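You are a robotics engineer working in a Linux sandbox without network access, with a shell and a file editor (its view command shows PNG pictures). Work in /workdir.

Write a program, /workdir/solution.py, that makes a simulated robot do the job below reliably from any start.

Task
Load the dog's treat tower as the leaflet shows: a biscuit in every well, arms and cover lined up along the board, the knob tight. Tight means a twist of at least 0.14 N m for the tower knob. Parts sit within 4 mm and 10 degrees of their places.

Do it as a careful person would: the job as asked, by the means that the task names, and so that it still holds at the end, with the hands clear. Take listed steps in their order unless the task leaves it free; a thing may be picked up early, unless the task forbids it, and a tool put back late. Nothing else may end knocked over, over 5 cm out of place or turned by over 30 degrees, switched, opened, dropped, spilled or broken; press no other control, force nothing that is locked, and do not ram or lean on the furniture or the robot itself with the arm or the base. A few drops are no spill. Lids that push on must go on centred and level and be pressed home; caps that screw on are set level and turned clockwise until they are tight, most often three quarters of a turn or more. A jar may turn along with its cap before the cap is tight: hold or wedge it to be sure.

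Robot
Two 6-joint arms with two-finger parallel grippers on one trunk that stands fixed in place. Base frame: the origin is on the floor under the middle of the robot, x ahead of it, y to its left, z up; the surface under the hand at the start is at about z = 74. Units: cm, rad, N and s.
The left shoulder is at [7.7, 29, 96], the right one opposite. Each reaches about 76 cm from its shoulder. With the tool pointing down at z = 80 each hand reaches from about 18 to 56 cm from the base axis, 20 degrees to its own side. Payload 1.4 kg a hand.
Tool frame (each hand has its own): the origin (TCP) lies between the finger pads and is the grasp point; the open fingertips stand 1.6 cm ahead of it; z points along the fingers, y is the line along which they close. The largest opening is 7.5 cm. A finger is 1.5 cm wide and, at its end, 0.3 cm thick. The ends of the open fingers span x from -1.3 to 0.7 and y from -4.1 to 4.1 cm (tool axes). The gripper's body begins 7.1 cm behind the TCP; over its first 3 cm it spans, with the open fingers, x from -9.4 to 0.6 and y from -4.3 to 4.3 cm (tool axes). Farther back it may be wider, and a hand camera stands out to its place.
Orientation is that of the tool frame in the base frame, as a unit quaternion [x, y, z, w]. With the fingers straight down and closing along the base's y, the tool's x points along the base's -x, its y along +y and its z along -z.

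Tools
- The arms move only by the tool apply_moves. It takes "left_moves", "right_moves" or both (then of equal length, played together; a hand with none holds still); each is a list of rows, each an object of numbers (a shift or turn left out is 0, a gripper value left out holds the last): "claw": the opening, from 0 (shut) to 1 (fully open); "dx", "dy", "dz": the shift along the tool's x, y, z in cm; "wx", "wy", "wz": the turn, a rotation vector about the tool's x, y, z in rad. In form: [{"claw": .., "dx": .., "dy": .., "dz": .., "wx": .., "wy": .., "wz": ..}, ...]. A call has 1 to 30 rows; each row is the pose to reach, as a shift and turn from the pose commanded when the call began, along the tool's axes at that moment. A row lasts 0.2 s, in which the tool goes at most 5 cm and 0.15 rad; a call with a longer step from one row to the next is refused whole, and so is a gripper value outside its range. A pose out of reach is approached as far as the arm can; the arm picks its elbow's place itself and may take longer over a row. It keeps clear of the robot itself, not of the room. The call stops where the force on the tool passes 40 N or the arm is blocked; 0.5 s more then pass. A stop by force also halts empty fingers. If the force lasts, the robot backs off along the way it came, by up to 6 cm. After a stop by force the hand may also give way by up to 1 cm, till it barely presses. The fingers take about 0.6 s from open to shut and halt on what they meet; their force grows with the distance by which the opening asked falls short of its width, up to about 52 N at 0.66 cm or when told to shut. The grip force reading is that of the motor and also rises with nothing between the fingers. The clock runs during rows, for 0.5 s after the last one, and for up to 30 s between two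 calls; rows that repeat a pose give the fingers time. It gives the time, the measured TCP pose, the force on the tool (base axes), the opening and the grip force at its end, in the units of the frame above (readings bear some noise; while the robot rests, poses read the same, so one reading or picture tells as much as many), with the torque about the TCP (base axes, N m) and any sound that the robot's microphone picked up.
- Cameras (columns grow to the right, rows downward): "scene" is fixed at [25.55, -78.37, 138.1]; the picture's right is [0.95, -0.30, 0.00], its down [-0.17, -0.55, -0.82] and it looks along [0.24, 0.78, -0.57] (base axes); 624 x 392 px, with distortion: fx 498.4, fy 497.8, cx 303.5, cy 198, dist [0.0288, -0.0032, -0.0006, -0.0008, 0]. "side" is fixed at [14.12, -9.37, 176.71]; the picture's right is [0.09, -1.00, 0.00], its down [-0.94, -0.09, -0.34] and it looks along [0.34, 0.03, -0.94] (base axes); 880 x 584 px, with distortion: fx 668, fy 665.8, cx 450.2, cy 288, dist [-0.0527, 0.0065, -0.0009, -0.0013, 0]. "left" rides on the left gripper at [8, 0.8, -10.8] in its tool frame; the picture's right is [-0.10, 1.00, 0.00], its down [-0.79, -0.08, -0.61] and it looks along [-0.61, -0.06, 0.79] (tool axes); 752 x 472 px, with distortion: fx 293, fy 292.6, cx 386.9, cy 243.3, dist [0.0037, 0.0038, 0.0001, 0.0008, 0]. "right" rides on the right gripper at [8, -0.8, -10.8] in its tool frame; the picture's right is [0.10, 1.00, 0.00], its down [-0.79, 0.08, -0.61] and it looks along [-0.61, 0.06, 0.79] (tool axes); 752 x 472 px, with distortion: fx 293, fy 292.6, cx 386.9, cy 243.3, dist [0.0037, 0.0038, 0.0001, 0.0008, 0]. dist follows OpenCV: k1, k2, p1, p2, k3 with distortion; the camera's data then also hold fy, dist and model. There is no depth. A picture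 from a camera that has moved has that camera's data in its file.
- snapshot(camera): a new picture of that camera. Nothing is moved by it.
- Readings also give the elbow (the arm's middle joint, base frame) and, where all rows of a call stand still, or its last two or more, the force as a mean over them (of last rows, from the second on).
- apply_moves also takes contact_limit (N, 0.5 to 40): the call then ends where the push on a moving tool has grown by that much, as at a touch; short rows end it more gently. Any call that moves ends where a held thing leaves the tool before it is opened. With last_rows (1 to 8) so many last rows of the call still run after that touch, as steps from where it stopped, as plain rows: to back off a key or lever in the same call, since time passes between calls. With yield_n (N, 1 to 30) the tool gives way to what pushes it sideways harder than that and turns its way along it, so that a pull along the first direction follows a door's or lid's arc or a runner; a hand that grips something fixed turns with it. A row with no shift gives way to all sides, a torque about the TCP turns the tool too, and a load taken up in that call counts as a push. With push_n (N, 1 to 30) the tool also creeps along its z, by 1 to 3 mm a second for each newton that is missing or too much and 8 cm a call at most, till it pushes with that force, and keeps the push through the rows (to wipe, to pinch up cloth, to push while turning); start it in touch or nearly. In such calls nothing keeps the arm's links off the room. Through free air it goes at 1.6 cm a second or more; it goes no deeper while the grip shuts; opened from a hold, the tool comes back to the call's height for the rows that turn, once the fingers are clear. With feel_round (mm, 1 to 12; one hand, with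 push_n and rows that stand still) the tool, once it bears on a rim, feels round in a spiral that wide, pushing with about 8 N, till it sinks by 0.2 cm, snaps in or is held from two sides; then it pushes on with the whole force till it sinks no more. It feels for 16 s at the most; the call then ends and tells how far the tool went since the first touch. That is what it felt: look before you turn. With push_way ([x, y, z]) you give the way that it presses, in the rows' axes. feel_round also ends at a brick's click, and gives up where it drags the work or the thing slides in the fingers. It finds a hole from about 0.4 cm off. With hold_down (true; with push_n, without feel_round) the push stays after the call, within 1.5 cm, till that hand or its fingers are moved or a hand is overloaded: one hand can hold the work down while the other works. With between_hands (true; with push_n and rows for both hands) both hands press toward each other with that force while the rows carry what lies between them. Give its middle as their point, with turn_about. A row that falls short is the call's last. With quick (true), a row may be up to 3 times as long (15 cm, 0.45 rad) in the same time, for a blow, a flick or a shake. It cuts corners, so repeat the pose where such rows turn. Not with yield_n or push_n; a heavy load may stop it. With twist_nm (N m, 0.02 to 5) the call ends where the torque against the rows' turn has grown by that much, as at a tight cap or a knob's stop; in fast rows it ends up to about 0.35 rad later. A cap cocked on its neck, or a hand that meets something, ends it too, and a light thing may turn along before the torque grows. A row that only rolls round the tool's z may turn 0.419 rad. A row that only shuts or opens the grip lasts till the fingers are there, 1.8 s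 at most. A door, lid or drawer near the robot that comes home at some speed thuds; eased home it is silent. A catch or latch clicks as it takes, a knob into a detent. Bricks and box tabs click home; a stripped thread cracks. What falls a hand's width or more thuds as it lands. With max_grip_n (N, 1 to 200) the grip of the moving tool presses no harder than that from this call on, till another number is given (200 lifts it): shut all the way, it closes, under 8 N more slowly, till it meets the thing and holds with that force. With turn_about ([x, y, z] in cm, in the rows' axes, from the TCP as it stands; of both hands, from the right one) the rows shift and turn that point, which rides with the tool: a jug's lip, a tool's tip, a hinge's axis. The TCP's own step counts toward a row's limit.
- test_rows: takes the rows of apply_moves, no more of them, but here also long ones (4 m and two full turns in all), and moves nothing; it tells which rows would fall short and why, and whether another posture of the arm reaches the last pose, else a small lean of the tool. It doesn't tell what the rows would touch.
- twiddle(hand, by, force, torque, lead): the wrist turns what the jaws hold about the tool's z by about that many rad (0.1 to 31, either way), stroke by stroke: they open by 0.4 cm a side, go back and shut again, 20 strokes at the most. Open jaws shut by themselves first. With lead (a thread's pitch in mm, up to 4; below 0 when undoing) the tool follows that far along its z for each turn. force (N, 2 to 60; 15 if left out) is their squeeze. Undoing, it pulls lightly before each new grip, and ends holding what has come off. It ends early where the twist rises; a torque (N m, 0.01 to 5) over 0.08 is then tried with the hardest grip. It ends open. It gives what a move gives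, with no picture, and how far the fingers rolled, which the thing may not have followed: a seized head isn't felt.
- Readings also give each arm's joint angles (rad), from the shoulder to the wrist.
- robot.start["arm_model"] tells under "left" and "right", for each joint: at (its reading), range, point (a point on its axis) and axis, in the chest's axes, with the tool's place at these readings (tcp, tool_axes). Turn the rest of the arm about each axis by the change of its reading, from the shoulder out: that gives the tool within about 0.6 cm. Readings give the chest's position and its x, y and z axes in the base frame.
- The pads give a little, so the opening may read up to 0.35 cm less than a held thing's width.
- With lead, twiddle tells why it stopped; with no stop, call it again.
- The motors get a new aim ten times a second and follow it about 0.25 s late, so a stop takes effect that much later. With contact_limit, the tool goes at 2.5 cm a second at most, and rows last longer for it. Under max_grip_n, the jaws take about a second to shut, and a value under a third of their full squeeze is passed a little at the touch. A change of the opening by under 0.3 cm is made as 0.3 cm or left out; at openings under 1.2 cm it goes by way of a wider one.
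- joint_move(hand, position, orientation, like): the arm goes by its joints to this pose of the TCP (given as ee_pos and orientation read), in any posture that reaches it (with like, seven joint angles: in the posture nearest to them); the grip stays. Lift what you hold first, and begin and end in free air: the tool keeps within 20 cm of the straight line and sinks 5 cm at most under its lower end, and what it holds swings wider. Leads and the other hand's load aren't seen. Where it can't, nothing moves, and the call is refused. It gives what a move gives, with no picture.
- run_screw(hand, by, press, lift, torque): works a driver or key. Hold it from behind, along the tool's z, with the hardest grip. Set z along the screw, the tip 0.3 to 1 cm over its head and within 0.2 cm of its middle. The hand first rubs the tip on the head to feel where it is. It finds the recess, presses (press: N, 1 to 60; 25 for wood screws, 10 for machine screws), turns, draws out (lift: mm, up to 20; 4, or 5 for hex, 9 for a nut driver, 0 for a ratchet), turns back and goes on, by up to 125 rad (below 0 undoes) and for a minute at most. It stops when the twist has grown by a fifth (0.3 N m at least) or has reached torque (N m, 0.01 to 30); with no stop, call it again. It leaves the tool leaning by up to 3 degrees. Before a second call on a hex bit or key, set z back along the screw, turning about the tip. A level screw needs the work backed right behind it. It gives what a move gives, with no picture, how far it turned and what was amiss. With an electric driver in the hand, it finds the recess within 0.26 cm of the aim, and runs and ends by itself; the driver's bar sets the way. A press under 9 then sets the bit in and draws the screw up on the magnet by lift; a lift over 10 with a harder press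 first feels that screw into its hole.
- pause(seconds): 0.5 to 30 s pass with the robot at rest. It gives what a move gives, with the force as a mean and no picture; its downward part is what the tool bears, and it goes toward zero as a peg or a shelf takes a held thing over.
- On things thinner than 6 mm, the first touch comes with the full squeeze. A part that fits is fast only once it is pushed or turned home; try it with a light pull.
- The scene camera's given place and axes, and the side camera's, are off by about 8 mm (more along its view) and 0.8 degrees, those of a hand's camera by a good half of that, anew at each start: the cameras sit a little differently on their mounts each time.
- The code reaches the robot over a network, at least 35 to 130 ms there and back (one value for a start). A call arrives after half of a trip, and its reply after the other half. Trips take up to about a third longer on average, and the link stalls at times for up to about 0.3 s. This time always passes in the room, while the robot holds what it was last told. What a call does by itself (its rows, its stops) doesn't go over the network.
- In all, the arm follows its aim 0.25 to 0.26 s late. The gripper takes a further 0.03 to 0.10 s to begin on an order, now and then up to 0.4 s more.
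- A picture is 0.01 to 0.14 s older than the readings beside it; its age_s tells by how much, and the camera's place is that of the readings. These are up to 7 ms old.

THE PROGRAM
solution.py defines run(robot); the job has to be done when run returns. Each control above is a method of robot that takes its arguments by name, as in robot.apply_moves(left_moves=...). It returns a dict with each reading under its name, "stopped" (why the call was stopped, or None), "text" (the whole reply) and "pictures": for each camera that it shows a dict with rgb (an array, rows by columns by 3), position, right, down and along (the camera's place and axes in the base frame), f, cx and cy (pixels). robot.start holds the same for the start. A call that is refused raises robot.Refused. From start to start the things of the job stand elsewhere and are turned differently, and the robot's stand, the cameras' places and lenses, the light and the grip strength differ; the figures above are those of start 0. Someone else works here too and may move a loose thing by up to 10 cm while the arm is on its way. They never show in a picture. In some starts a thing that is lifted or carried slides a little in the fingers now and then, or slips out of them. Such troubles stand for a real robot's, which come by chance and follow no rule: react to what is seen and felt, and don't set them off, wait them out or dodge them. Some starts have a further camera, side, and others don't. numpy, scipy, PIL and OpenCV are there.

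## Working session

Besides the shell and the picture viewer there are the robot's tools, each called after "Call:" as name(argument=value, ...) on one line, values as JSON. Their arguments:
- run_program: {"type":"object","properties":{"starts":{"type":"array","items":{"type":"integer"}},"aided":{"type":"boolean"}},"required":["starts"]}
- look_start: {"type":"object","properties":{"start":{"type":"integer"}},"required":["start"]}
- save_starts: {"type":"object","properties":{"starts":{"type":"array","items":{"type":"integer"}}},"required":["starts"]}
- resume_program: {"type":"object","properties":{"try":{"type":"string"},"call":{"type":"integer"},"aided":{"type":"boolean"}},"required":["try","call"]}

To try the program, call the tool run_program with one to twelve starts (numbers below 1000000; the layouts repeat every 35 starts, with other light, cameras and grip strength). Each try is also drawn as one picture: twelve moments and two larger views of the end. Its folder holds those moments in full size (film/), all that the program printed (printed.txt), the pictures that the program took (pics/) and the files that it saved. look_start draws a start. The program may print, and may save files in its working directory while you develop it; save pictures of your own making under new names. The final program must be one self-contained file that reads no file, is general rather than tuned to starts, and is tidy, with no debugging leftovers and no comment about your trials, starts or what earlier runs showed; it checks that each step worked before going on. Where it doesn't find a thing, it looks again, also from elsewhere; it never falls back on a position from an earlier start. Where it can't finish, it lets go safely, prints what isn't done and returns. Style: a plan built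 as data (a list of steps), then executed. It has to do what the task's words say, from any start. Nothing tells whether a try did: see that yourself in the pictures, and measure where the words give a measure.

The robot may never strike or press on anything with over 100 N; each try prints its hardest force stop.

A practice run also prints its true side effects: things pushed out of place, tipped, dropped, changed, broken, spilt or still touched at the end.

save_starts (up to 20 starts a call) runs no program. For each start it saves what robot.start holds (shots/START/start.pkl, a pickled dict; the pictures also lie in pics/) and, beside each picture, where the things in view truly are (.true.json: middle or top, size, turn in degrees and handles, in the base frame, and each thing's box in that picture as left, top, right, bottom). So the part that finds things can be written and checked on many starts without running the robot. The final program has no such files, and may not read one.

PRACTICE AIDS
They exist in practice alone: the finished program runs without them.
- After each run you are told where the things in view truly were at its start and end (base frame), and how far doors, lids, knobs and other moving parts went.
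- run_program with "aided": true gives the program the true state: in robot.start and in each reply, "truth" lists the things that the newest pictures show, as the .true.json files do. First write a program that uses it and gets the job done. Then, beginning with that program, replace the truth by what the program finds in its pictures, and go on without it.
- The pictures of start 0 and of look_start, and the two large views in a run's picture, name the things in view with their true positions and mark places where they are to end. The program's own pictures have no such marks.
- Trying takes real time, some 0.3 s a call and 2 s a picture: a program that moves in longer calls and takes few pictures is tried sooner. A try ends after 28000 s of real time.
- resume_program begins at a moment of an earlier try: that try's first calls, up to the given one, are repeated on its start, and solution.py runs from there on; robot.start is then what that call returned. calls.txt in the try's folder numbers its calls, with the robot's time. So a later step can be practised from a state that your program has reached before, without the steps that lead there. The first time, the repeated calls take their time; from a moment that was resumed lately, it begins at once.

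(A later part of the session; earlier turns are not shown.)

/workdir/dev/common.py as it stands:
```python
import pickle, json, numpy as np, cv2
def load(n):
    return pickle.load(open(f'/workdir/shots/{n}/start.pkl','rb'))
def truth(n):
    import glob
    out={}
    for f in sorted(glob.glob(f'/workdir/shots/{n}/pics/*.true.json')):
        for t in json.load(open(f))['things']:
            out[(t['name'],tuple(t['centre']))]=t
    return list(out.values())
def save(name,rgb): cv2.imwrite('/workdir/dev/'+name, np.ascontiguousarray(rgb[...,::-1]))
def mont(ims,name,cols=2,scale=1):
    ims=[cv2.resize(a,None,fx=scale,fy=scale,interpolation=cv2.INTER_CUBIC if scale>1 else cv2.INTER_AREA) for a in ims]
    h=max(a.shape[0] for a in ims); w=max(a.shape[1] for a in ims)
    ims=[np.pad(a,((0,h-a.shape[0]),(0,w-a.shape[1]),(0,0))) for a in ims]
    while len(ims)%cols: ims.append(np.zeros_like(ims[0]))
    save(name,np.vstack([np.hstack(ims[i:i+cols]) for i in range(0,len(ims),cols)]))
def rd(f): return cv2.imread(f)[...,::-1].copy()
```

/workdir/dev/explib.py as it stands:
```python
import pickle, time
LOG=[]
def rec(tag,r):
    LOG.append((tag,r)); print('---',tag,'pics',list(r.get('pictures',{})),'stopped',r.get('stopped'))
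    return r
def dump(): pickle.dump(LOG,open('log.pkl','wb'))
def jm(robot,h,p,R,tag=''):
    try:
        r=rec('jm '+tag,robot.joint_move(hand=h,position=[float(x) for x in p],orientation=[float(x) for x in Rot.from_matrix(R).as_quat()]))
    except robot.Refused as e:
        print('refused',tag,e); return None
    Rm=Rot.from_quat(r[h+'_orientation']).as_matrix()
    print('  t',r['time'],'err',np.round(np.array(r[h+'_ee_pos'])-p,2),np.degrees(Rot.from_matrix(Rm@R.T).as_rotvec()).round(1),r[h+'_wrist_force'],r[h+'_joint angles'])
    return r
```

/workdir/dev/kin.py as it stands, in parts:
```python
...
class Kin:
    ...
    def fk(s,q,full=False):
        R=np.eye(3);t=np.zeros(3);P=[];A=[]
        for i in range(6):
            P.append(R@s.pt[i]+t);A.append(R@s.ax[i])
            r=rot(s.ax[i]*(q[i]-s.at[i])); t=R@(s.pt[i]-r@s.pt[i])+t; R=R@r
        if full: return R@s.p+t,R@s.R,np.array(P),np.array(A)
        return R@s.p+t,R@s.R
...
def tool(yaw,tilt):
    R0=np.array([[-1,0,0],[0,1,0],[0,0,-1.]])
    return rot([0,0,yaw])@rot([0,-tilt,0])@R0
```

Call:
run_program(starts=[0,1])

```text
start 0: the program ran to its end; ended at 195 s after 83 calls; force stops 0; side effects: none; picture: runs/006_start0/film.png
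truly, at the start (base frame, cm): treat tower board middle [62.0, -0.9, 80.4], turned -79.0 degrees; blue swivel arm middle [57.8, -21.2, 75.2], turned -3.0 degrees; dog biscuit middle [32.5, 5.8, 74.7], turned -61.0 degrees; dog biscuit middle [43.8, 10.2, 74.7], turned 168.0 degrees; yellow swivel arm middle [62.5, 29.1, 75.2], turned 2.0 degrees; dog biscuit middle [32.8, -4.4, 74.7], turned 62.0 degrees; dog biscuit middle [45.0, 3.1, 74.7], turned 107.0 degrees; green swivel arm middle [68.6, -33.4, 75.2], turned 166.0 degrees; dog biscuit middle [41.6, -15.1, 74.7], turned 24.0 degrees; dog biscuit middle [40.5, -6.5, 74.7], turned 153.0 degrees; white swivel cover middle [60.9, 20.9, 74.7], turned 1.0 degrees; tower knob middle [31.0, -13.3, 75.2], turned -70.0 degrees
truly, at the end (base frame, cm): treat tower board middle [62.0, -0.9, 80.4], turned -79.0 degrees; blue swivel arm middle [57.8, -21.2, 75.2], turned -3.0 degrees; dog biscuit middle [32.5, 5.8, 74.7], turned -61.0 degrees; dog biscuit middle [43.8, 10.2, 74.7], turned 168.0 degrees; yellow swivel arm middle [62.5, 29.1, 75.2], turned 2.0 degrees; dog biscuit middle [32.8, -4.4, 74.7], turned 62.0 degrees; dog biscuit middle [45.0, 3.1, 74.7], turned 107.0 degrees; green swivel arm middle [68.6, -33.4, 75.2], turned 166.0 degrees; dog biscuit middle [41.6, -15.1, 74.7], turned 24.0 degrees; dog biscuit middle [40.5, -6.5, 74.7], turned 153.0 degrees; white swivel cover middle [60.9, 20.9, 74.7], turned 1.0 degrees; tower knob middle [31.0, -13.3, 75.2], turned -70.0 degrees; scrap tray middle [53.0, -52.2, 75.1], turned -90.0 degrees
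05 -0.05 -0.05 -0.05 -0.05 -0.05] [0.007 0.033 0.015 0.019 0.015 0.015] None
all [-0.06 -0.06 -0.06 -0.06 -0.06 -0.06] [0.008 0.027 0.02  0.013 0.016 0.018] None
all [-0.06 -0.06 -0.06 -0.06 -0.06 -0.06] [0.008 0.027 0.02  0.013 0.016 0.018] None
all [-0.04 -0.04 -0.04 -0.04 -0.04 -0.04] [-0.005  0.009  0.002 -0.007 -0.002  0.   ] None
all [-0.02 -0.02 -0.02 -0.02 -0.02 -0.02] [-0.006 -0.009 -0.017 -0.01  -0.012 -0.015] None
all [0. 0. 0. 0. 0. 0.] [-0.008 -0.021 -0.014 -0.012 -0.016 -0.015] None
all [0.005 0.005 0.005 0.005 0.005 0.005] [-0.01  -0.019 -0.012 -0.015 -0.016 -0.013] None
all [0.01 0.01 0.01 0.01 0.01 0.01] [-0.004 -0.022 -0.012 -0.019 -0.01  -0.01 ] None
all [0.015 0.015 0.015 0.015 0.015 0.015] [-0.008 -0.023 -0.011 -0.017 -0.015 -0.015] None
all [0.02 0.02 0.02 0.02 0.02 0.02] [-0.007 -0.023 -0.011 -0.016 -0.013 -0.016] None
all [0.025 0.025 0.025 0.025 0.025 0.025] [-0.011 -0.018 -0.007 -0.013 -0.013 -0.012] None
all [0.03 0.03 0.03 0.03 0.03 0.03] [-0.012 -0.019 -0.012 -0.016 -0.018 -0.017] None
j0 [0.07 0.   0.   0.   0.   0.  ] [-0.005  0.009  0.014  0.012  0.007  0.013] None
j0 [-0.07  0.    0.    0.    0.    0.  ] [0.002 0.009 0.016 0.009 0.009 0.007] None
j0 [0. 0. 0. 0. 0. 0.] [-0.008  0.009  0.014  0.011  0.007  0.011] None
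j1 [0.   0.07 0.   0.   0.   0.  ] [-0.007 -0.023  0.018  0.007  0.007  0.011] None
j1 [ 0.   -0.07  0.    0.    0.    0.  ] [-0.007  0.023  0.009  0.011  0.007  0.011] None
j1 [0. 0. 0. 0. 0. 0.] [-0.007 -0.017  0.012  0.009  0.007  0.011] None
j2 [0.   0.   0.07 0.   0.   0.  ] [-0.007 -0.017 -0.009  0.009  0.007  0.009] None
j2 [ 0.    0.   -0.07  0.    0.    0.  ] [-0.008 -0.019  0.023  0.005  0.007  0.007] None
j2 [0. 0. 0. 0. 0. 0.] [-0.008 -0.017 -0.014  0.007  0.007  0.007] None
j3 [0.   0.   0.   0.07 0.   0.  ] [-0.007 -0.017 -0.012 -0.014  0.007  0.006] None
j3 [ 0.    0.    0.   -0.07  0.    0.  ] [-0.007 -0.012 -0.012  0.021  0.007  0.007] None
j3 [0. 0. 0. 0. 0. 0.] [-0.007 -0.012 -0.012 -0.016  0.009  0.007] None
j4 [0.   0.   0.   0.   0.07 0.  ] [-0.007 -0.012 -0.012 -0.012 -0.016  0.007] None
j4 [ 0.    0.    0.    0.   -0.07  0.  ] [-0.007 -0.014 -0.012 -0.01   0.014  0.007] None
j4 [0. 0. 0. 0. 0. 0.] [-0.007 -0.012 -0.012 -0.009 -0.014  0.007] None
j5 [0.   0.   0.   0.   0.   0.07] [-0.007 -0.012 -0.012 -0.009 -0.014 -0.017] None
j5 [ 0.    0.    0.    0.    0.   -0.07] [-0.007 -0.012 -0.012 -0.009 -0.014  0.013] None
j5 [0. 0. 0. 0. 0. 0.] [-0.007 -0.012 -0.012 -0.009 -0.012 -0.015] None

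start 1: the program ran to its end; ended at 193 s after 83 calls; force stops 0; side effects: none; picture: runs/006_start1/film.png
truly, at the start (base frame, cm): treat tower board middle [57.0, 5.7, 80.4], turned -84.0 degrees; blue swivel arm middle [52.8, -14.4, 75.2], turned -2.0 degrees; dog biscuit middle [53.0, 45.4, 74.7], turned -179.0 degrees; dog biscuit middle [32.5, 4.3, 74.7], turned 160.0 degrees; yellow swivel arm middle [55.0, 35.5, 75.2], turned 0.0 degrees; dog biscuit middle [42.0, 24.9, 74.7], turned 59.0 degrees; dog biscuit middle [31.3, -12.1, 74.7], turned -57.0 degrees; green swivel arm middle [57.3, -30.9, 75.2], turned 23.0 degrees; dog biscuit middle [24.8, 16.5, 74.7], turned -38.0 degrees; dog biscuit middle [38.0, 17.2, 74.7], turned -43.0 degrees; white swivel cover middle [56.0, 25.9, 74.7], turned -4.0 degrees; tower knob middle [36.3, -5.3, 75.2], turned 54.0 degrees
truly, at the end (base frame, cm): treat tower board middle [57.0, 5.7, 80.4], turned -84.0 degrees; blue swivel arm middle [52.8, -14.4, 75.2], turned -2.0 degrees; dog biscuit middle [53.0, 45.4, 74.7], turned -179.0 degrees; dog biscuit middle [32.5, 4.3, 74.7], turned 160.0 degrees; yellow swivel arm middle [55.0, 35.5, 75.2], turned 0.0 degrees; dog biscuit middle [42.0, 24.9, 74.7], turned 59.0 degrees; dog biscuit middle [31.3, -12.1, 74.7], turned -57.0 degrees; green swivel arm middle [57.3, -30.9, 75.2], turned 23.0 degrees; dog biscuit middle [24.8, 16.5, 74.7], turned -38.0 degrees; dog biscuit middle [38.0, 17.2, 74.7], turned -43.0 degrees; white swivel cover middle [56.0, 25.9, 74.7], turned -4.0 degrees; tower knob middle [36.3, -5.3, 75.2], turned 54.0 degrees; scrap tray middle [48.0, -47.2, 75.1], turned -90.0 degrees
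05 -0.05 -0.05 -0.05 -0.05 -0.05] [0.008 0.033 0.014 0.015 0.013 0.012] None
all [-0.06 -0.06 -0.06 -0.06 -0.06 -0.06] [0.01  0.034 0.015 0.015 0.016 0.011] None
all [-0.06 -0.06 -0.06 -0.06 -0.06 -0.06] [0.01  0.034 0.015 0.015 0.016 0.011] None
all [-0.04 -0.04 -0.04 -0.04 -0.04 -0.04] [-0.003  0.012 -0.003 -0.007  0.    -0.005] None
all [-0.02 -0.02 -0.02 -0.02 -0.02 -0.02] [-0.008 -0.008 -0.018 -0.008 -0.015 -0.011] None
all [0. 0. 0. 0. 0. 0.] [-0.008 -0.021 -0.017 -0.009 -0.014 -0.012] None
all [0.005 0.005 0.005 0.005 0.005 0.005] [-0.01  -0.022 -0.011 -0.01  -0.019 -0.013] None
all [0.01 0.01 0.01 0.01 0.01 0.01] [-0.008 -0.02  -0.013 -0.01  -0.017 -0.015] None
all [0.015 0.015 0.015 0.015 0.015 0.015] [-0.008 -0.022 -0.012 -0.011 -0.015 -0.013] None
all [0.02 0.02 0.02 0.02 0.02 0.02] [-0.007 -0.02  -0.012 -0.011 -0.015 -0.016] None
all [0.025 0.025 0.025 0.025 0.025 0.025] [-0.009 -0.019 -0.012 -0.011 -0.016 -0.012] None
all [0.03 0.03 0.03 0.03 0.03 0.03] [-0.01  -0.021 -0.013 -0.012 -0.014 -0.019] None
j0 [0.07 0.   0.   0.   0.   0.  ] [-0.007  0.009  0.013  0.012  0.009  0.009] None
j0 [-0.07  0.    0.    0.    0.    0.  ] [0.006 0.011 0.01  0.009 0.012 0.009] None
j0 [0. 0. 0. 0. 0. 0.] [-0.007  0.009  0.008  0.009  0.01   0.009] None
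j1 [0.   0.07 0.   0.   0.   0.  ] [-0.007 -0.017  0.01   0.009  0.01   0.009] None
j1 [ 0.   -0.07  0.    0.    0.    0.  ] [-0.007  0.023  0.008  0.005  0.009  0.009] None
j1 [0. 0. 0. 0. 0. 0.] [-0.007 -0.017  0.008  0.005  0.01   0.009] None
j2 [0.   0.   0.07 0.   0.   0.  ] [-0.007 -0.017 -0.019  0.005  0.01   0.009] None
j2 [ 0.    0.   -0.07  0.    0.    0.  ] [-0.007 -0.015  0.013  0.004  0.01   0.009] None
j2 [0. 0. 0. 0. 0. 0.] [-0.007 -0.015 -0.013  0.004  0.01   0.009] None
j3 [0.   0.   0.   0.07 0.   0.  ] [-0.007 -0.015 -0.013 -0.009  0.01   0.009] None
j3 [ 0.    0.    0.   -0.07  0.    0.  ] [-0.007 -0.015 -0.013  0.009  0.01   0.009] None
j3 [0. 0. 0. 0. 0. 0.] [-0.007 -0.015 -0.011 -0.009  0.01   0.009] None
j4 [0.   0.   0.   0.   0.07 0.  ] [-0.007 -0.015 -0.011 -0.002 -0.013  0.009] None
j4 [ 0.    0.    0.    0.   -0.07  0.  ] [-0.007 -0.015 -0.011 -0.002  0.014  0.009] None
j4 [0. 0. 0. 0. 0. 0.] [-0.007 -0.015 -0.011 -0.002 -0.014  0.009] None
j5 [0.   0.   0.   0.   0.   0.07] [-0.007 -0.015 -0.011 -0.002 -0.011 -0.014] None
j5 [ 0.    0.    0.    0.    0.   -0.07] [-0.007 -0.015 -0.011 -0.002 -0.011  0.02 ] None
j5 [0. 0. 0. 0. 0. 0.] [-0.007 -0.015 -0.011 -0.002 -0.011 -0.015] None
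```

```bash
cd /workdir/dev; python3 -c "
from common import *; from kin import *
np.set_printoptions(precision=3,suppress=True,linewidth=170)
for st in (0,1):
  o=pickle.load(open(f'/workdir/runs/006_start{st}/fric.pkl','rb'))
  K=Kin(load(st),'right')
  for tag,q,qm,p,quat,t,F,T in o[:40 if st==0 else 22]:
    a,b=K.fk(qm)
    print(tag,(q-o[15][1]),((qm-o[15][1])*1000).round().astype(int),((qm-q)*1000).round().astype(int),'fk',(a-p).round(2),F,T)
"
```

```text
all [0.06 0.06 0.06 0.06 0.06 0.06] [55 39 42 48 45 49] [ -5 -21 -18 -12 -15 -11] fk [0.02 0.   0.04] [0.2, -0.2, 1.0] [0.01, -0.03, 0.03]
all [0.06 0.06 0.06 0.06 0.06 0.06] [55 39 42 48 45 49] [ -5 -21 -18 -12 -15 -11] fk [0.02 0.   0.04] [-0.3, -0.3, 0.7] [0.07, -0.03, 0.05]
all [0.06 0.06 0.06 0.06 0.06 0.06] [55 39 42 48 45 49] [ -5 -21 -18 -12 -15 -11] fk [0.02 0.   0.04] [-0.3, -0.8, 1.0] [0.01, -0.02, 0.02]
all [0.04 0.04 0.04 0.04 0.04 0.04] [48 38 40 48 43 45] [ 8 -2  0  8  3  5] fk [ 0.03 -0.01  0.06] [1.3, 0.0, 0.0] [-0.01, 0.05, -0.07]
all [0.02 0.02 0.02 0.02 0.02 0.02] [24 38 40 34 29 31] [ 4 18 20 14  9 11] fk [ 0.02 -0.01 -0.05] [0.4, 0.0, -1.0] [-0.02, 0.07, -0.07]
all [0. 0. 0. 0. 0. 0.] [ 6 31 21 22 13 12] [ 6 31 21 22 13 12] fk [0.02 0.07 0.04] [0.4, -1.0, -2.2] [-0.02, 0.04, -0.03]
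all [-0.01 -0.01 -0.01 -0.01 -0.01 -0.01] [-4 29 -7 17  4  2] [ 6 39  3 27 14 12] fk [ 0.02 -0.02 -0.05] [1.0, 1.2, -1.3] [-0.05, 0.05, -0.07]
all [-0.02 -0.02 -0.02 -0.02 -0.02 -0.02] [-15  17  -9   4  -9  -7] [ 5 37 11 24 11 13] fk [ 0.09 -0.02  0.06] [0.8, 0.7, -1.3] [-0.06, 0.02, -0.04]
all [-0.03 -0.03 -0.03 -0.03 -0.03 -0.03] [-22   8 -17  -3 -15 -18] [ 8 38 13 27 15 12] fk [ 0.   -0.04 -0.02] [-0.3, 0.3, -0.9] [0.0, 0.05, -0.04]
all [-0.04 -0.04 -0.04 -0.04 -0.04 -0.04] [-36  -3 -24 -15 -29 -26] [ 4 37 16 25 11 14] fk [-0.   -0.04 -0.04] [-0.2, -0.2, -1.4] [0.0, 0.01, -0.05]
all [-0.05 -0.05 -0.05 -0.05 -0.05 -0.05] [-41 -20 -30 -30 -32 -33] [ 9 30 20 20 18 17] fk [ 0.03 -0.01 -0.03] [-0.1, 0.4, -1.9] [0.01, 0.04, -0.07]
all [-0.06 -0.06 -0.06 -0.06 -0.06 -0.06] [-53 -27 -37 -41 -44 -51] [ 7 33 23 19 16  9] fk [ 0.05 -0.02  0.01] [0.4, 1.1, -1.8] [-0.04, 0.04, -0.04]
all [-0.06 -0.06 -0.06 -0.06 -0.06 -0.06] [-53 -27 -37 -41 -44 -51] [ 7 33 23 19 16  9] fk [ 0.05 -0.02  0.01] [-0.4, 0.0, -2.2] [0.02, 0.05, -0.06]
all [-0.04 -0.04 -0.04 -0.04 -0.04 -0.04] [-46 -25 -35 -43 -43 -47] [-6 15  5 -3 -3 -7] fk [ 0.    0.01 -0.07] [0.2, 0.0, 0.0] [-0.02, -0.02, 0.03]
all [-0.02 -0.02 -0.02 -0.02 -0.02 -0.02] [-27 -25 -19 -39 -29 -35] [ -7  -5   1 -19  -9 -15] fk [ 0.    0.03 -0.04] [-0.4, -0.7, -0.3] [0.05, -0.06, 0.05]
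all [0. 0. 0. 0. 0. 0.] [ -6 -18 -19 -18  -9 -16] [ -6 -18 -19 -18  -9 -16] fk [-0.01  0.03 -0.05] [0.2, -0.9, 0.8] [0.03, -0.07, 0.06]
all [0.005 0.005 0.005 0.005 0.005 0.005] [ -1 -15  -5  -9  -3  -5] [ -6 -20 -10 -14  -8 -10] fk [ 0.    0.01 -0.04] [-1.1, -0.4, 0.1] [0.02, -0.04, 0.05]
all [0.01 0.01 0.01 0.01 0.01 0.01] [ 3 -8 -2 -1 -3 -5] [ -7 -18 -12 -11 -13 -15] fk [0.   0.02 0.01] [-0.7, -0.6, -0.1] [0.02, -0.04, 0.06]
all [0.015 0.015 0.015 0.015 0.015 0.015] [ 8 -6  4 -1  3  3] [ -7 -21 -11 -16 -12 -12] fk [-0.01 -0.02 -0.05] [-0.7, -0.3, 0.6] [0.02, -0.02, 0.03]
all [0.02 0.02 0.02 0.02 0.02 0.02] [10 -1  7  1  3  3] [-10 -21 -13 -19 -17 -17] fk [ 0.03 -0.01 -0.04] [0.9, -0.4, 0.8] [0.0, -0.04, 0.07]
all [0.025 0.025 0.025 0.025 0.025 0.025] [13 -1 19  3  8  7] [-12 -26  -6 -22 -17 -18] fk [ 0.01 -0.02  0.  ] [0.1, -0.9, 2.6] [-0.01, -0.03, 0.06]
all [0.03 0.03 0.03 0.03 0.03 0.03] [22  6 25 10 15 15] [ -8 -24  -5 -20 -15 -15] fk [-0.01 -0.02 -0.03] [-1.2, -1.1, 0.6] [0.0, -0.01, 0.05]
j0 [0.07 0.   0.   0.   0.   0.  ] [64  4 21  8 11 14] [-6  4 21  8 11 14] fk [0.03 0.06 0.07] [0.1, -0.2, -0.2] [-0.03, 0.07, -0.01]
j0 [-0.07  0.    0.    0.    0.    0.  ] [-71   6  14   8  10   8] [-1  6 14  8 10  8] fk [ 0.01 -0.05 -0.04] [-1.4, 0.1, -0.7] [-0.01, 0.03, -0.05]
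j0 [0. 0. 0. 0. 0. 0.] [-6  6 14  8 11 12] [-6  6 14  8 11 12] fk [ 0.   -0.03 -0.06] [-0.6, -0.1, 0.5] [-0.02, 0.06, -0.06]
j1 [0.   0.07 0.   0.   0.   0.  ] [-4 53 18  4 11 12] [ -4 -17  18   4  11  12] fk [-0.01  0.06  0.  ] [-5.4, -1.0, -1.3] [0.0, -0.02, -0.05]
j1 [ 0.   -0.07  0.    0.    0.    0.  ] [ -6 -52   7  10  11  12] [-6 18  7 10 11 12] fk [ 0.03 -0.01  0.06] [0.5, 0.4, -0.1] [-0.03, 0.03, -0.01]
j1 [0. 0. 0. 0. 0. 0.] [ -4 -24  12   6  11  12] [ -4 -24  12   6  11  12] fk [ 0.    0.07 -0.01] [-2.3, -1.4, -0.6] [-0.01, 0.01, -0.04]
j2 [0.   0.   0.07 0.   0.   0.  ] [ -4 -22  61   6  11  12] [ -4 -22  -9   6  11  12] fk [-0.04  0.06 -0.01] [-0.6, 0.2, 0.9] [0.01, 0.06, -0.03]
j2 [ 0.    0.   -0.07  0.    0.    0.  ] [ -4 -18 -66   3  11  12] [ -4 -18   4   3  11  12] fk [ 0.03  0.01 -0.  ] [-2.2, -1.1, 0.1] [0.01, 0.01, -0.04]
j2 [0. 0. 0. 0. 0. 0.] [ -4 -15 -12   4  11  12] [ -4 -15 -12   4  11  12] fk [ 0.04  0.03 -0.03] [-1.4, -0.1, -0.4] [-0.02, 0.01, -0.02]
j3 [0.   0.   0.   0.07 0.   0.  ] [ -4 -15 -12  59  11  10] [ -4 -15 -12 -11  11  10] fk [ 0.03 -0.   -0.01] [-0.6, -0.4, 0.7] [0.01, -0.04, -0.01]
j3 [ 0.    0.    0.   -0.07  0.    0.  ] [ -4 -15 -12 -57  10  12] [ -4 -15 -12  13  10  12] fk [-0.01  0.05 -0.02] [1.4, -0.8, 1.6] [0.01, 0.03, -0.05]
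j3 [0. 0. 0. 0. 0. 0.] [ -4 -15  -9 -23  11  12] [ -4 -15  -9 -23  11  12] fk [-0.    0.01 -0.01] [-0.6, 0.1, 1.5] [0.01, -0.05, -0.03]
j4 [0.   0.   0.   0.   0.07 0.  ] [ -4 -15  -5 -18  59  12] [ -4 -15  -5 -18 -11  12] fk [ 0.03  0.01 -0.03] [1.3, -0.1, 2.1] [0.05, -0.01, -0.04]
j4 [ 0.    0.    0.    0.   -0.07  0.  ] [ -4 -15  -5 -11 -51  10] [ -4 -15  -5 -11  19  10] fk [-0.01  0.03 -0.05] [-1.4, -0.8, -0.1] [-0.03, -0.03, -0.03]
j4 [0. 0. 0. 0. 0. 0.] [ -4 -15  -5 -11 -11  10] [ -4 -15  -5 -11 -11  10] fk [0.01 0.01 0.  ] [-0.5, -0.4, -0.2] [0.07, -0.04, -0.03]
j5 [0.   0.   0.   0.   0.   0.07] [ -4 -15  -5 -11 -11  52] [ -4 -15  -5 -11 -11 -18] fk [-0.    0.04 -0.01] [-1.4, 0.3, 0.8] [0.03, -0.04, 0.04]
j5 [ 0.    0.    0.    0.    0.   -0.07] [ -4 -15  -5 -11 -11 -58] [ -4 -15  -5 -11 -11  12] fk [-0.01  0.02 -0.03] [0.0, -0.3, 0.9] [0.08, -0.05, -0.03]
j5 [0. 0. 0. 0. 0. 0.] [ -4 -15  -5 -11  -9 -16] [ -4 -15  -5 -11  -9 -16] fk [ 0.   -0.01 -0.03] [-2.2, -0.6, 0.1] [0.01, -0.04, 0.03]
all [0.06 0.06 0.06 0.06 0.06 0.06] [52 43 44 45 45 42] [ -8 -17 -16 -15 -15 -18] fk [ 0.02 -0.01 -0.01] [0.6, -0.1, 1.3] [0.04, -0.03, 0.07]
all [0.06 0.06 0.06 0.06 0.06 0.06] [52 43 44 45 45 42] [ -8 -17 -16 -15 -15 -18] fk [ 0.02 -0.01 -0.01] [0.0, -0.2, 0.1] [0.02, -0.07, 0.06]
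all [0.06 0.06 0.06 0.06 0.06 0.06] [52 43 44 45 45 42] [ -8 -17 -16 -15 -15 -18] fk [ 0.02 -0.01 -0.01] [0.0, -0.8, 0.6] [0.04, -0.04, 0.06]
all [0.04 0.04 0.04 0.04 0.04 0.04] [46 43 42 45 43 40] [6 3 2 5 3 0] fk [ 0.06 -0.02 -0.  ] [-1.7, -0.7, -0.5] [0.04, -0.02, -0.04]
all [0.02 0.02 0.02 0.02 0.02 0.02] [29 41 42 31 32 31] [ 9 21 22 11 12 11] fk [-0.03  0.02  0.  ] [-1.4, 0.1, -1.4] [-0.05, 0.01, -0.05]
all [0. 0. 0. 0. 0. 0.] [10 34 18 17 20 15] [10 34 18 17 20 15] fk [-0.03 -0.03 -0.02] [-0.6, -0.1, -2.0] [-0.03, 0.04, -0.08]
all [-0.01 -0.01 -0.01 -0.01 -0.01 -0.01] [ 1 24  9  6 10  8] [11 34 19 16 20 18] fk [ 0.01 -0.02 -0.05] [-0.8, -0.1, -1.5] [-0.02, 0.03, -0.07]
all [-0.02 -0.02 -0.02 -0.02 -0.02 -0.02] [-8 15  0 -3  3 -2] [12 35 20 17 23 18] fk [ 0.07 -0.    0.  ] [-0.3, 0.0, -1.7] [-0.04, 0.05, -0.11]
all [-0.03 -0.03 -0.03 -0.03 -0.03 -0.03] [-20   1 -10 -22 -13 -16] [10 31 20  8 17 14] fk [ 0.05 -0.01  0.04] [0.2, 1.5, -0.8] [-0.05, 0.04, -0.05]
all [-0.04 -0.04 -0.04 -0.04 -0.04 -0.04] [-32  -8 -24 -25 -27 -26] [ 8 32 16 15 13 14] fk [ 0.01  0.07 -0.  ] [1.4, 0.8, -0.7] [0.0, 0.04, -0.03]
all [-0.05 -0.05 -0.05 -0.05 -0.05 -0.05] [-41 -17 -28 -34 -34 -37] [ 9 33 22 16 16 13] fk [0.03 0.01 0.01] [-0.9, 0.6, -1.5] [0.02, 0.05, -0.04]
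all [-0.06 -0.06 -0.06 -0.06 -0.06 -0.06] [-51 -27 -42 -39 -48 -49] [ 9 33 18 21 12 11] fk [-0.01  0.07 -0.01] [-0.2, 1.4, -1.2] [-0.01, 0.06, -0.07]
all [-0.06 -0.06 -0.06 -0.06 -0.06 -0.06] [-51 -27 -42 -39 -48 -49] [ 9 33 18 21 12 11] fk [-0.01  0.07 -0.01] [-0.3, 0.1, -2.7] [-0.06, 0.06, -0.05]
all [-0.04 -0.04 -0.04 -0.04 -0.04 -0.04] [-46 -27 -40 -44 -44 -46] [-6 13  0 -4 -4 -6] fk [0.01 0.   0.02] [1.5, -0.2, 0.3] [-0.01, 0.02, 0.03]
all [-0.02 -0.02 -0.02 -0.02 -0.02 -0.02] [-31 -25 -35 -32 -37 -37] [-11  -5 -15 -12 -17 -17] fk [ 0.05 -0.04 -0.05] [1.1, 0.7, 1.0] [-0.01, -0.03, 0.08]
all [0. 0. 0. 0. 0. 0.] [-10 -24 -10 -15 -15 -14] [-10 -24 -10 -15 -15 -14] fk [ 0.02 -0.02 -0.05] [0.5, -1.2, 1.0] [0.0, -0.05, 0.08]
all [0.005 0.005 0.005 0.005 0.005 0.005] [ -4 -18  -3  -9  -9  -5] [ -9 -23  -8 -14 -14 -10] fk [-0.    0.03 -0.04] [-1.4, -0.5, 0.1] [0.0, -0.04, 0.04]
all [0.01 0.01 0.01 0.01 0.01 0.01] [ 1 -8 -3 -4 -3 -7] [ -9 -18 -13 -14 -13 -17] fk [ 0.02  0.05 -0.01] [-0.2, -0.6, 0.3] [0.04, -0.01, 0.07]
all [0.015 0.015 0.015 0.015 0.015 0.015] [ 8 -6  4 -1  4  2] [ -7 -21 -11 -16 -11 -13] fk [ 0.01  0.04 -0.04] [0.0, -0.4, 1.3] [0.02, -0.06, 0.03]
all [0.02 0.02 0.02 0.02 0.02 0.02] [ 8 -6  9  3  4  2] [-12 -26 -11 -17 -16 -18] fk [0.   0.04 0.  ] [-0.1, -0.2, 1.7] [-0.02, -0.03, 0.06]
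all [0.025 0.025 0.025 0.025 0.025 0.025] [17  3 11 10 15 10] [ -8 -22 -14 -15 -10 -15] fk [ 0.01 -0.02 -0.06] [0.9, -0.9, 2.1] [0.0, -0.05, 0.06]
all [0.03 0.03 0.03 0.03 0.03 0.03] [22  8 18 13 20 15] [ -8 -22 -12 -17 -10 -15] fk [ 0.03  0.05 -0.01] [0.5, -0.2, 1.7] [0.01, -0.05, 0.05]
```

```bash
cd /workdir/dev; cat > e1.py <<'E'
def run(robot):
    D=np.radians
    def view(h,tag,p,R,cams=None):
        if jm(robot,h,p,R,tag) is None: return
        r=rec('pause',robot.pause(seconds=1.0))
        for c in cams or [h]: rec('snap '+tag,robot.snapshot(camera=c))
    def claw(h,c):
        rec('claw',robot.apply_moves(**{h+'_moves':[{'claw':c}]*5}))
    view('left','wall',[52,42,100],tool(D(10),D(65)))
    for c in (0.66,0.33,0.0):
        claw('left',c); rec('snap fing',robot.snapshot(camera='left'))
    claw('left',1)
    view('right','wall',[55,-35,104],tool(D(0),D(70)))
    for c in (0.66,0.33,0.0):
        claw('right',c); rec('snap fing',robot.snapshot(camera='right'))
    claw('right',1)
    jm(robot,'left',[34,14,100],tool(D(-90),D(25)))
    view('right','g1',[34,-12,80],tool(0,0),['left','scene'])
    view('right','g2',[34,-12,80],tool(D(90),0),['left','scene'])
    view('right','g3',[34,-12,80],tool(D(-60),0),['left','scene'])
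    jm(robot,'right',[30,-35,100],tool(0,0))
    rng=np.random.default_rng(1)
    for h,sg in (('left',1),('right',-1)):
        for i in range(14):
            p=np.array([rng.uniform(42,58),sg*rng.uniform(3,25),rng.uniform(91,100)])
            yaw=np.arctan2(-p[1],72-p[0])+rng.uniform(-.4,.4); tilt=rng.uniform(0.1,0.6)
            view(h,'cal',p,tool(yaw,tilt))
        jm(robot,h,[30,35*sg,100],tool(0,0))
    rec('snap fixed',robot.snapshot(camera='scene'));rec('snap fixed',robot.snapshot(camera='side'))
    dump()
E
cat kin.py explib.py e1.py > ../solution.py
```

```text
(no output)
```

Call:
run_program(starts=[0,35,4], aided=true)

```text
start 0: the program ran to its end; ended at 111 s after 116 calls; force stops 0; side effects: none; picture: runs/007_start0/film.png
truly, at the start (base frame, cm): treat tower board middle [62.0, -0.9, 80.4], turned -79.0 degrees; blue swivel arm middle [57.8, -21.2, 75.2], turned -3.0 degrees; dog biscuit middle [32.5, 5.8, 74.7], turned -61.0 degrees; dog biscuit middle [43.8, 10.2, 74.7], turned 168.0 degrees; yellow swivel arm middle [62.5, 29.1, 75.2], turned 2.0 degrees; dog biscuit middle [32.8, -4.4, 74.7], turned 62.0 degrees; dog biscuit middle [45.0, 3.1, 74.7], turned 107.0 degrees; green swivel arm middle [68.6, -33.4, 75.2], turned 166.0 degrees; dog biscuit middle [41.6, -15.1, 74.7], turned 24.0 degrees; dog biscuit middle [40.5, -6.5, 74.7], turned 153.0 degrees; white swivel cover middle [60.9, 20.9, 74.7], turned 1.0 degrees; tower knob middle [31.0, -13.3, 75.2], turned -70.0 degrees
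truly, at the end (base frame, cm): treat tower board middle [62.0, -0.9, 80.4], turned -79.0 degrees; blue swivel arm middle [57.8, -21.2, 75.2], turned -3.0 degrees; dog biscuit middle [32.5, 5.8, 74.7], turned -61.0 degrees; dog biscuit middle [43.8, 10.2, 74.7], turned 168.0 degrees; yellow swivel arm middle [62.5, 29.1, 75.2], turned 2.0 degrees; dog biscuit middle [32.8, -4.4, 74.7], turned 62.0 degrees; dog biscuit middle [45.0, 3.1, 74.7], turned 107.0 degrees; green swivel arm middle [68.6, -33.4, 75.2], turned 166.0 degrees; dog biscuit middle [41.6, -15.1, 74.7], turned 24.0 degrees; dog biscuit middle [40.5, -6.5, 74.7], turned 153.0 degrees; white swivel cover middle [60.9, 20.9, 74.7], turned 1.0 degrees; tower knob middle [31.0, -13.3, 75.2], turned -70.0 degrees; scrap tray middle [53.0, -52.2, 75.1], turned -90.0 degrees; thumb nut middle [53.5, -70.0, 86.0], turned -90.0 degrees; stove fan head middle [51.7, -70.0, 83.0], turned -90.0 degrees
 None
  t 81.7 err [-0.19  0.41 -0.06] [ 0.7 -0.4  3.8] [-3.9, -2.3, -3.1] [0.457, 0.667, 0.0, 0.981, 0.977, 1.667, 0.192]
--- pause pics [] stopped None
--- snap cal pics ['right'] stopped None
--- jm cal pics [] stopped None
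  t 84.8 err [-0.31 -0.47 -0.35] [-1.8  1.9 -3.1] [3.7, 1.1, 0.5] [0.234, 0.384, 0.0, 1.583, 0.965, 1.529, -0.239]
--- pause pics [] stopped None
--- snap cal pics ['right'] stopped None
refused cal it found no way there; nothing moved
--- jm cal pics [] stopped None
  t 87.9 err [-0.29  0.91  0.6 ] [ 1.4 -1.1  4.6] [-4.2, -2.0, -2.0] [0.562, 0.627, 0.0, 1.054, 0.997, 1.716, 0.325]
--- pause pics [] stopped None
--- snap cal pics ['right'] stopped None
--- jm cal pics [] stopped None
  t 90.7 err [ 0.25 -1.07 -0.63] [-1.   0.6 -6. ] [-3.9, -1.7, -2.6] [0.321, 0.627, 0.0, 1.021, 1.021, 1.463, -0.223]
--- pause pics [] stopped None
--- snap cal pics ['right'] stopped None
--- jm cal pics [] stopped None
  t 93.4 err [0.67 0.48 1.07] [ 2.3 -1.8 -3.1] [-0.7, 0.4, 0.0] [0.351, 0.637, 0.0, 1.133, 1.133, 1.431, -0.524]
--- pause pics [] stopped None
--- snap cal pics ['right'] stopped None
--- jm cal pics [] stopped None
  t 96.3 err [-1.13  0.16 -1.33] [-2.   3.8  5.7] [3.6, 2.6, 0.8] [0.586, 0.593, 0.0, 1.295, 0.88, 1.609, 0.091]
--- pause pics [] stopped None
--- snap cal pics ['right'] stopped None
--- jm cal pics [] stopped None
  t 99.0 err [ 1.22  0.16 -0.29] [ 0.1 -1.7 -3.2] [3.3, 0.9, 1.7] [0.454, 0.478, 0.0, 1.367, 0.941, 1.581, -0.01]
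--- pause pics [] stopped None
--- snap cal pics ['right'] stopped None
--- jm cal pics [] stopped None
  t 102.0 err [ 0.81 -0.9   0.56] [-0.7 -2.7 -4.2] [-4.7, -1.3, -2.6] [0.161, 0.648, 0.0, 0.96, 1.201, 1.449, -0.449]
--- pause pics [] stopped None
--- snap cal pics ['right'] stopped None
--- jm cal pics [] stopped None
  t 104.9 err [-0.86  1.03  0.08] [1.5 0.8 6.4] [-6.9, -1.7, -3.0] [0.548, 0.843, 0.0, 0.822, 1.241, 1.639, 0.384]
--- pause pics [] stopped None
--- snap cal pics ['right'] stopped None
--- jm cal pics [] stopped None
  t 107.8 err [-0.17 -0.68  1.15] [-0.4  0.6 -5.3] [2.0, -0.3, 2.2] [0.286, 0.361, 0.0, 1.306, 1.025, 1.388, -0.358]
--- pause pics [] stopped None
--- snap cal pics ['right'] stopped None
refused cal it found no way there; nothing moved
--- jm  pics [] stopped None
  t 110.9 err [ 1.2  -0.11  0.24] [ 0.6 -2.9  2.1] [1.1, 0.0, 1.5] [-0.178, 0.065, 0.0, 1.662, 1.367, 1.552, -0.213]
--- snap fixed pics ['scene'] stopped None
--- snap fixed pics ['side'] stopped None

start 35: the program ran to its end; ended at 102 s after 116 calls; force stops 0; side effects: none; picture: runs/007_start35/film.png
truly, at the start (base frame, cm): treat tower board middle [62.0, -0.9, 80.4], turned -79.0 degrees; blue swivel arm middle [57.8, -21.2, 75.2], turned -3.0 degrees; dog biscuit middle [32.5, 5.8, 74.7], turned -61.0 degrees; dog biscuit middle [43.8, 10.2, 74.7], turned 168.0 degrees; yellow swivel arm middle [62.5, 29.1, 75.2], turned 2.0 degrees; dog biscuit middle [32.8, -4.4, 74.7], turned 62.0 degrees; dog biscuit middle [45.0, 3.1, 74.7], turned 107.0 degrees; green swivel arm middle [68.6, -33.4, 75.2], turned 166.0 degrees; dog biscuit middle [41.6, -15.1, 74.7], turned 24.0 degrees; dog biscuit middle [40.5, -6.5, 74.7], turned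 153.0 degrees; white swivel cover middle [60.9, 20.9, 74.7], turned 1.0 degrees; tower knob middle [31.0, -13.3, 75.2], turned -70.0 degrees
truly, at the end (base frame, cm): treat tower board middle [62.0, -0.9, 80.4], turned -79.0 degrees; blue swivel arm middle [57.8, -21.2, 75.2], turned -3.0 degrees; dog biscuit middle [32.5, 5.8, 74.7], turned -61.0 degrees; dog biscuit middle [43.8, 10.2, 74.7], turned 168.0 degrees; yellow swivel arm middle [62.5, 29.1, 75.2], turned 2.0 degrees; dog biscuit middle [32.8, -4.4, 74.7], turned 62.0 degrees; dog biscuit middle [45.0, 3.1, 74.7], turned 107.0 degrees; green swivel arm middle [68.6, -33.4, 75.2], turned 166.0 degrees; dog biscuit middle [41.6, -15.1, 74.7], turned 24.0 degrees; dog biscuit middle [40.5, -6.5, 74.7], turned 153.0 degrees; white swivel cover middle [60.9, 20.9, 74.7], turned 1.0 degrees; tower knob middle [31.0, -13.3, 75.2], turned -70.0 degrees; scrap tray middle [53.0, -52.2, 75.1], turned -90.0 degrees; thumb nut middle [53.5, -70.0, 86.0], turned -90.0 degrees; stove fan head middle [51.7, -70.0, 83.0], turned -90.0 degrees
topped None
  t 75.6 err [-0.03  0.47 -0.1 ] [ 0.8 -0.2  3.8] [-4.1, -2.4, -2.0] [0.457, 0.679, 0.0, 0.958, 0.99, 1.665, 0.194]
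--- pause pics [] stopped None
--- snap cal pics ['right'] stopped None
--- jm cal pics [] stopped None
  t 78.5 err [-0.33 -0.42 -0.37] [-1.6  2.1 -2.8] [2.4, 1.1, 0.5] [0.234, 0.386, 0.0, 1.583, 0.965, 1.525, -0.243]
--- pause pics [] stopped None
--- snap cal pics ['right'] stopped None
refused cal it found no way there; nothing moved
--- jm cal pics [] stopped None
  t 81.3 err [-0.38  0.91  0.61] [ 1.3 -1.   4.7] [-5.1, -3.3, -2.4] [0.564, 0.625, 0.0, 1.058, 0.997, 1.716, 0.323]
--- pause pics [] stopped None
--- snap cal pics ['right'] stopped None
--- jm cal pics [] stopped None
  t 83.9 err [ 0.41 -1.   -0.28] [-0.8  0.2 -6.1] [-2.7, -0.9, -1.8] [0.323, 0.625, 0.0, 1.012, 1.021, 1.464, -0.223]
--- pause pics [] stopped None
--- snap cal pics ['right'] stopped None
--- jm cal pics [] stopped None
  t 86.3 err [0.69 0.56 1.08] [ 2.3 -2.  -2.8] [-0.6, 0.7, 0.1] [0.353, 0.639, 0.0, 1.131, 1.133, 1.433, -0.527]
--- pause pics [] stopped None
--- snap cal pics ['right'] stopped None
--- jm cal pics [] stopped None
  t 89.0 err [-1.12  0.2  -1.23] [-1.8  3.3  5.6] [3.8, 3.3, 0.9] [0.586, 0.585, 0.0, 1.306, 0.869, 1.613, 0.093]
--- pause pics [] stopped None
--- snap cal pics ['right'] stopped None
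--- jm cal pics [] stopped None
  t 91.4 err [ 1.26  0.2  -0.28] [ 0.1 -1.9 -3.1] [3.9, 0.7, 1.3] [0.454, 0.476, 0.0, 1.37, 0.937, 1.583, -0.012]
--- pause pics [] stopped None
--- snap cal pics ['right'] stopped None
--- jm cal pics [] stopped None
  t 94.1 err [ 0.69 -0.91  0.52] [-0.9 -2.4 -4.1] [-5.0, -2.0, -1.7] [0.162, 0.649, 0.0, 0.956, 1.208, 1.45, -0.45]
--- pause pics [] stopped None
--- snap cal pics ['right'] stopped None
--- jm cal pics [] stopped None
  t 96.8 err [-0.93  1.02  0.05] [1.2 0.7 6.3] [-5.2, -2.1, -2.2] [0.55, 0.84, 0.0, 0.829, 1.236, 1.642, 0.386]
--- pause pics [] stopped None
--- snap cal pics ['right'] stopped None
--- jm cal pics [] stopped None
  t 99.5 err [-0.1  -0.7   1.23] [-0.5  0.3 -5.1] [1.3, 0.5, 1.8] [0.288, 0.361, 0.0, 1.304, 1.025, 1.389, -0.363]
--- pause pics [] stopped None
--- snap cal pics ['right'] stopped None
refused cal it found no way there; nothing moved
--- jm  pics [] stopped None
  t 102.2 err [ 1.16 -0.12  0.25] [ 0.6 -2.7  1.9] [1.3, -0.5, 1.8] [-0.176, 0.066, 0.0, 1.662, 1.368, 1.553, -0.209]
--- snap fixed pics ['scene'] stopped None
--- snap fixed pics ['side'] stopped None

start 4: the program ran to its end; ended at 104 s after 116 calls; force stops 0; side effects: none; picture: runs/007_start4/film.png
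truly, at the start (base frame, cm): treat tower board middle [55.4, -1.2, 80.4], turned -89.0 degrees; blue swivel arm middle [56.9, -22.4, 75.2], turned -10.0 degrees; dog biscuit middle [32.4, 7.3, 74.7], turned 15.0 degrees; dog biscuit middle [35.7, 0.0, 74.7], turned -93.0 degrees; yellow swivel arm middle [48.8, 36.0, 75.2], turned -18.0 degrees; dog biscuit middle [38.7, 25.3, 74.7], turned 174.0 degrees; dog biscuit middle [29.8, 13.1, 74.7], turned 17.0 degrees; green swivel arm middle [54.7, -37.0, 75.2], turned 153.0 degrees; dog biscuit middle [39.6, -17.5, 74.7], turned 169.0 degrees; dog biscuit middle [30.5, -0.4, 74.7], turned -12.0 degrees; white swivel cover middle [54.3, 22.9, 74.7], turned 6.0 degrees; tower knob middle [40.9, -6.7, 75.2], turned -24.0 degrees
truly, at the end (base frame, cm): treat tower board middle [55.4, -1.2, 80.4], turned -89.0 degrees; blue swivel arm middle [56.9, -22.4, 75.2], turned -10.0 degrees; dog biscuit middle [32.4, 7.3, 74.7], turned 15.0 degrees; dog biscuit middle [35.7, 0.0, 74.7], turned -93.0 degrees; yellow swivel arm middle [48.8, 36.0, 75.2], turned -18.0 degrees; dog biscuit middle [38.7, 25.3, 74.7], turned 174.0 degrees; dog biscuit middle [29.8, 13.1, 74.7], turned 17.0 degrees; green swivel arm middle [54.7, -37.0, 75.2], turned 153.0 degrees; dog biscuit middle [39.6, -17.5, 74.7], turned 169.0 degrees; dog biscuit middle [30.5, -0.4, 74.7], turned -12.0 degrees; white swivel cover middle [54.3, 22.9, 74.7], turned 6.0 degrees; tower knob middle [40.1, 1.9, 75.2], turned -22.0 degrees; scrap tray middle [48.0, -52.2, 75.1], turned -90.0 degrees; thumb nut middle [48.5, -70.0, 86.0], turned -90.0 degrees; stove fan head middle [46.7, -70.0, 83.0], turned -90.0 degrees
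[] stopped None
  t 76.5 err [-0.06  0.38  0.16] [ 1.  -0.5  3.8] [-4.1, -2.1, -2.8] [0.456, 0.668, 0.0, 0.969, 0.983, 1.665, 0.192]
--- pause pics [] stopped None
--- snap cal pics ['right'] stopped None
--- jm cal pics [] stopped None
  t 79.3 err [-0.45 -0.46 -0.42] [-1.7  2.1 -3. ] [3.1, 0.7, 0.8] [0.234, 0.38, 0.0, 1.59, 0.962, 1.527, -0.241]
--- pause pics [] stopped None
--- snap cal pics ['right'] stopped None
refused cal it found no way there; nothing moved
--- jm cal pics [] stopped None
  t 82.1 err [-0.23  0.8   0.67] [ 1.3 -1.1  4.4] [-5.2, -2.9, -1.8] [0.56, 0.628, 0.0, 1.049, 1.0, 1.716, 0.323]
--- pause pics [] stopped None
--- snap cal pics ['right'] stopped None
--- jm cal pics [] stopped None
  t 84.8 err [ 0.12 -1.04 -1.03] [-1.3  1.  -5.8] [-2.1, -1.6, -1.7] [0.323, 0.628, 0.0, 1.03, 1.018, 1.463, -0.227]
--- pause pics [] stopped None
--- snap cal pics ['right'] stopped None
--- jm cal pics [] stopped None
  t 87.3 err [0.66 0.48 1.07] [ 2.2 -2.  -3.2] [-0.2, 0.2, 0.0] [0.349, 0.637, 0.0, 1.134, 1.133, 1.433, -0.524]
--- pause pics [] stopped None
--- snap cal pics ['right'] stopped None
--- jm cal pics [] stopped None
  t 90.0 err [-1.01  0.11 -1.35] [-2.   3.5  5.3] [4.5, 3.0, 0.8] [0.585, 0.593, 0.0, 1.295, 0.876, 1.613, 0.093]
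--- pause pics [] stopped None
--- snap cal pics ['right'] stopped None
--- jm cal pics [] stopped None
  t 92.4 err [ 1.32  0.21 -0.29] [ 0.1 -1.9 -3.1] [3.6, 0.2, 0.5] [0.454, 0.482, 0.0, 1.365, 0.939, 1.581, -0.012]
--- pause pics [] stopped None
--- snap cal pics ['right'] stopped None
--- jm cal pics [] stopped None
  t 95.1 err [ 0.7  -0.84  0.58] [-0.5 -2.5 -4.1] [-6.2, -1.4, -2.9] [0.161, 0.648, 0.0, 0.956, 1.206, 1.445, -0.45]
--- pause pics [] stopped None
--- snap cal pics ['right'] stopped None
--- jm cal pics [] stopped None
  t 97.9 err [-0.82  0.94  0.14] [1.2 0.8 6.4] [-6.2, -3.0, -2.0] [0.546, 0.845, 0.0, 0.813, 1.248, 1.642, 0.38]
--- pause pics [] stopped None
--- snap cal pics ['right'] stopped None
--- jm cal pics [] stopped None
  t 100.7 err [-0.21 -0.57  0.69] [-0.8  1.2 -5. ] [2.7, 1.8, 1.8] [0.29, 0.372, 0.0, 1.306, 1.028, 1.391, -0.361]
--- pause pics [] stopped None
--- snap cal pics ['right'] stopped None
refused cal it found no way there; nothing moved
--- jm  pics [] stopped None
  t 103.4 err [ 1.27 -0.02  0.09] [ 0.8 -2.7  2.1] [1.4, -0.2, 1.2] [-0.175, 0.07, 0.0, 1.663, 1.363, 1.55, -0.209]
--- snap fixed pics ['scene'] stopped None
--- snap fixed pics ['side'] stopped None
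```

```bash
cd /workdir; ls runs; grep -c refused runs/007*/printed.txt
```

```text
002_start1
004_start0
005_start0
006_start0
006_start1
007_start0
007_start35
007_start4
runs/007_start0/printed.txt:3
runs/007_start35/printed.txt:3
runs/007_start4/printed.txt:3
```

```bash
cd /workdir/dev; python3 -c "
from common import *
L=pickle.load(open('/workdir/runs/007_start0/log.pkl','rb'))
P=[list(r['pictures'].values())[0]['rgb'] for t,r in L if t.startswith('snap')]
mont([P[i] for i in (0,3,4,7,8,10)],'a.png',2,1.15)
mont([P[i][20:330,130:400] for i in (9,11,13)],'b.png',3,2.3)
"
```

```text
(no output)
```

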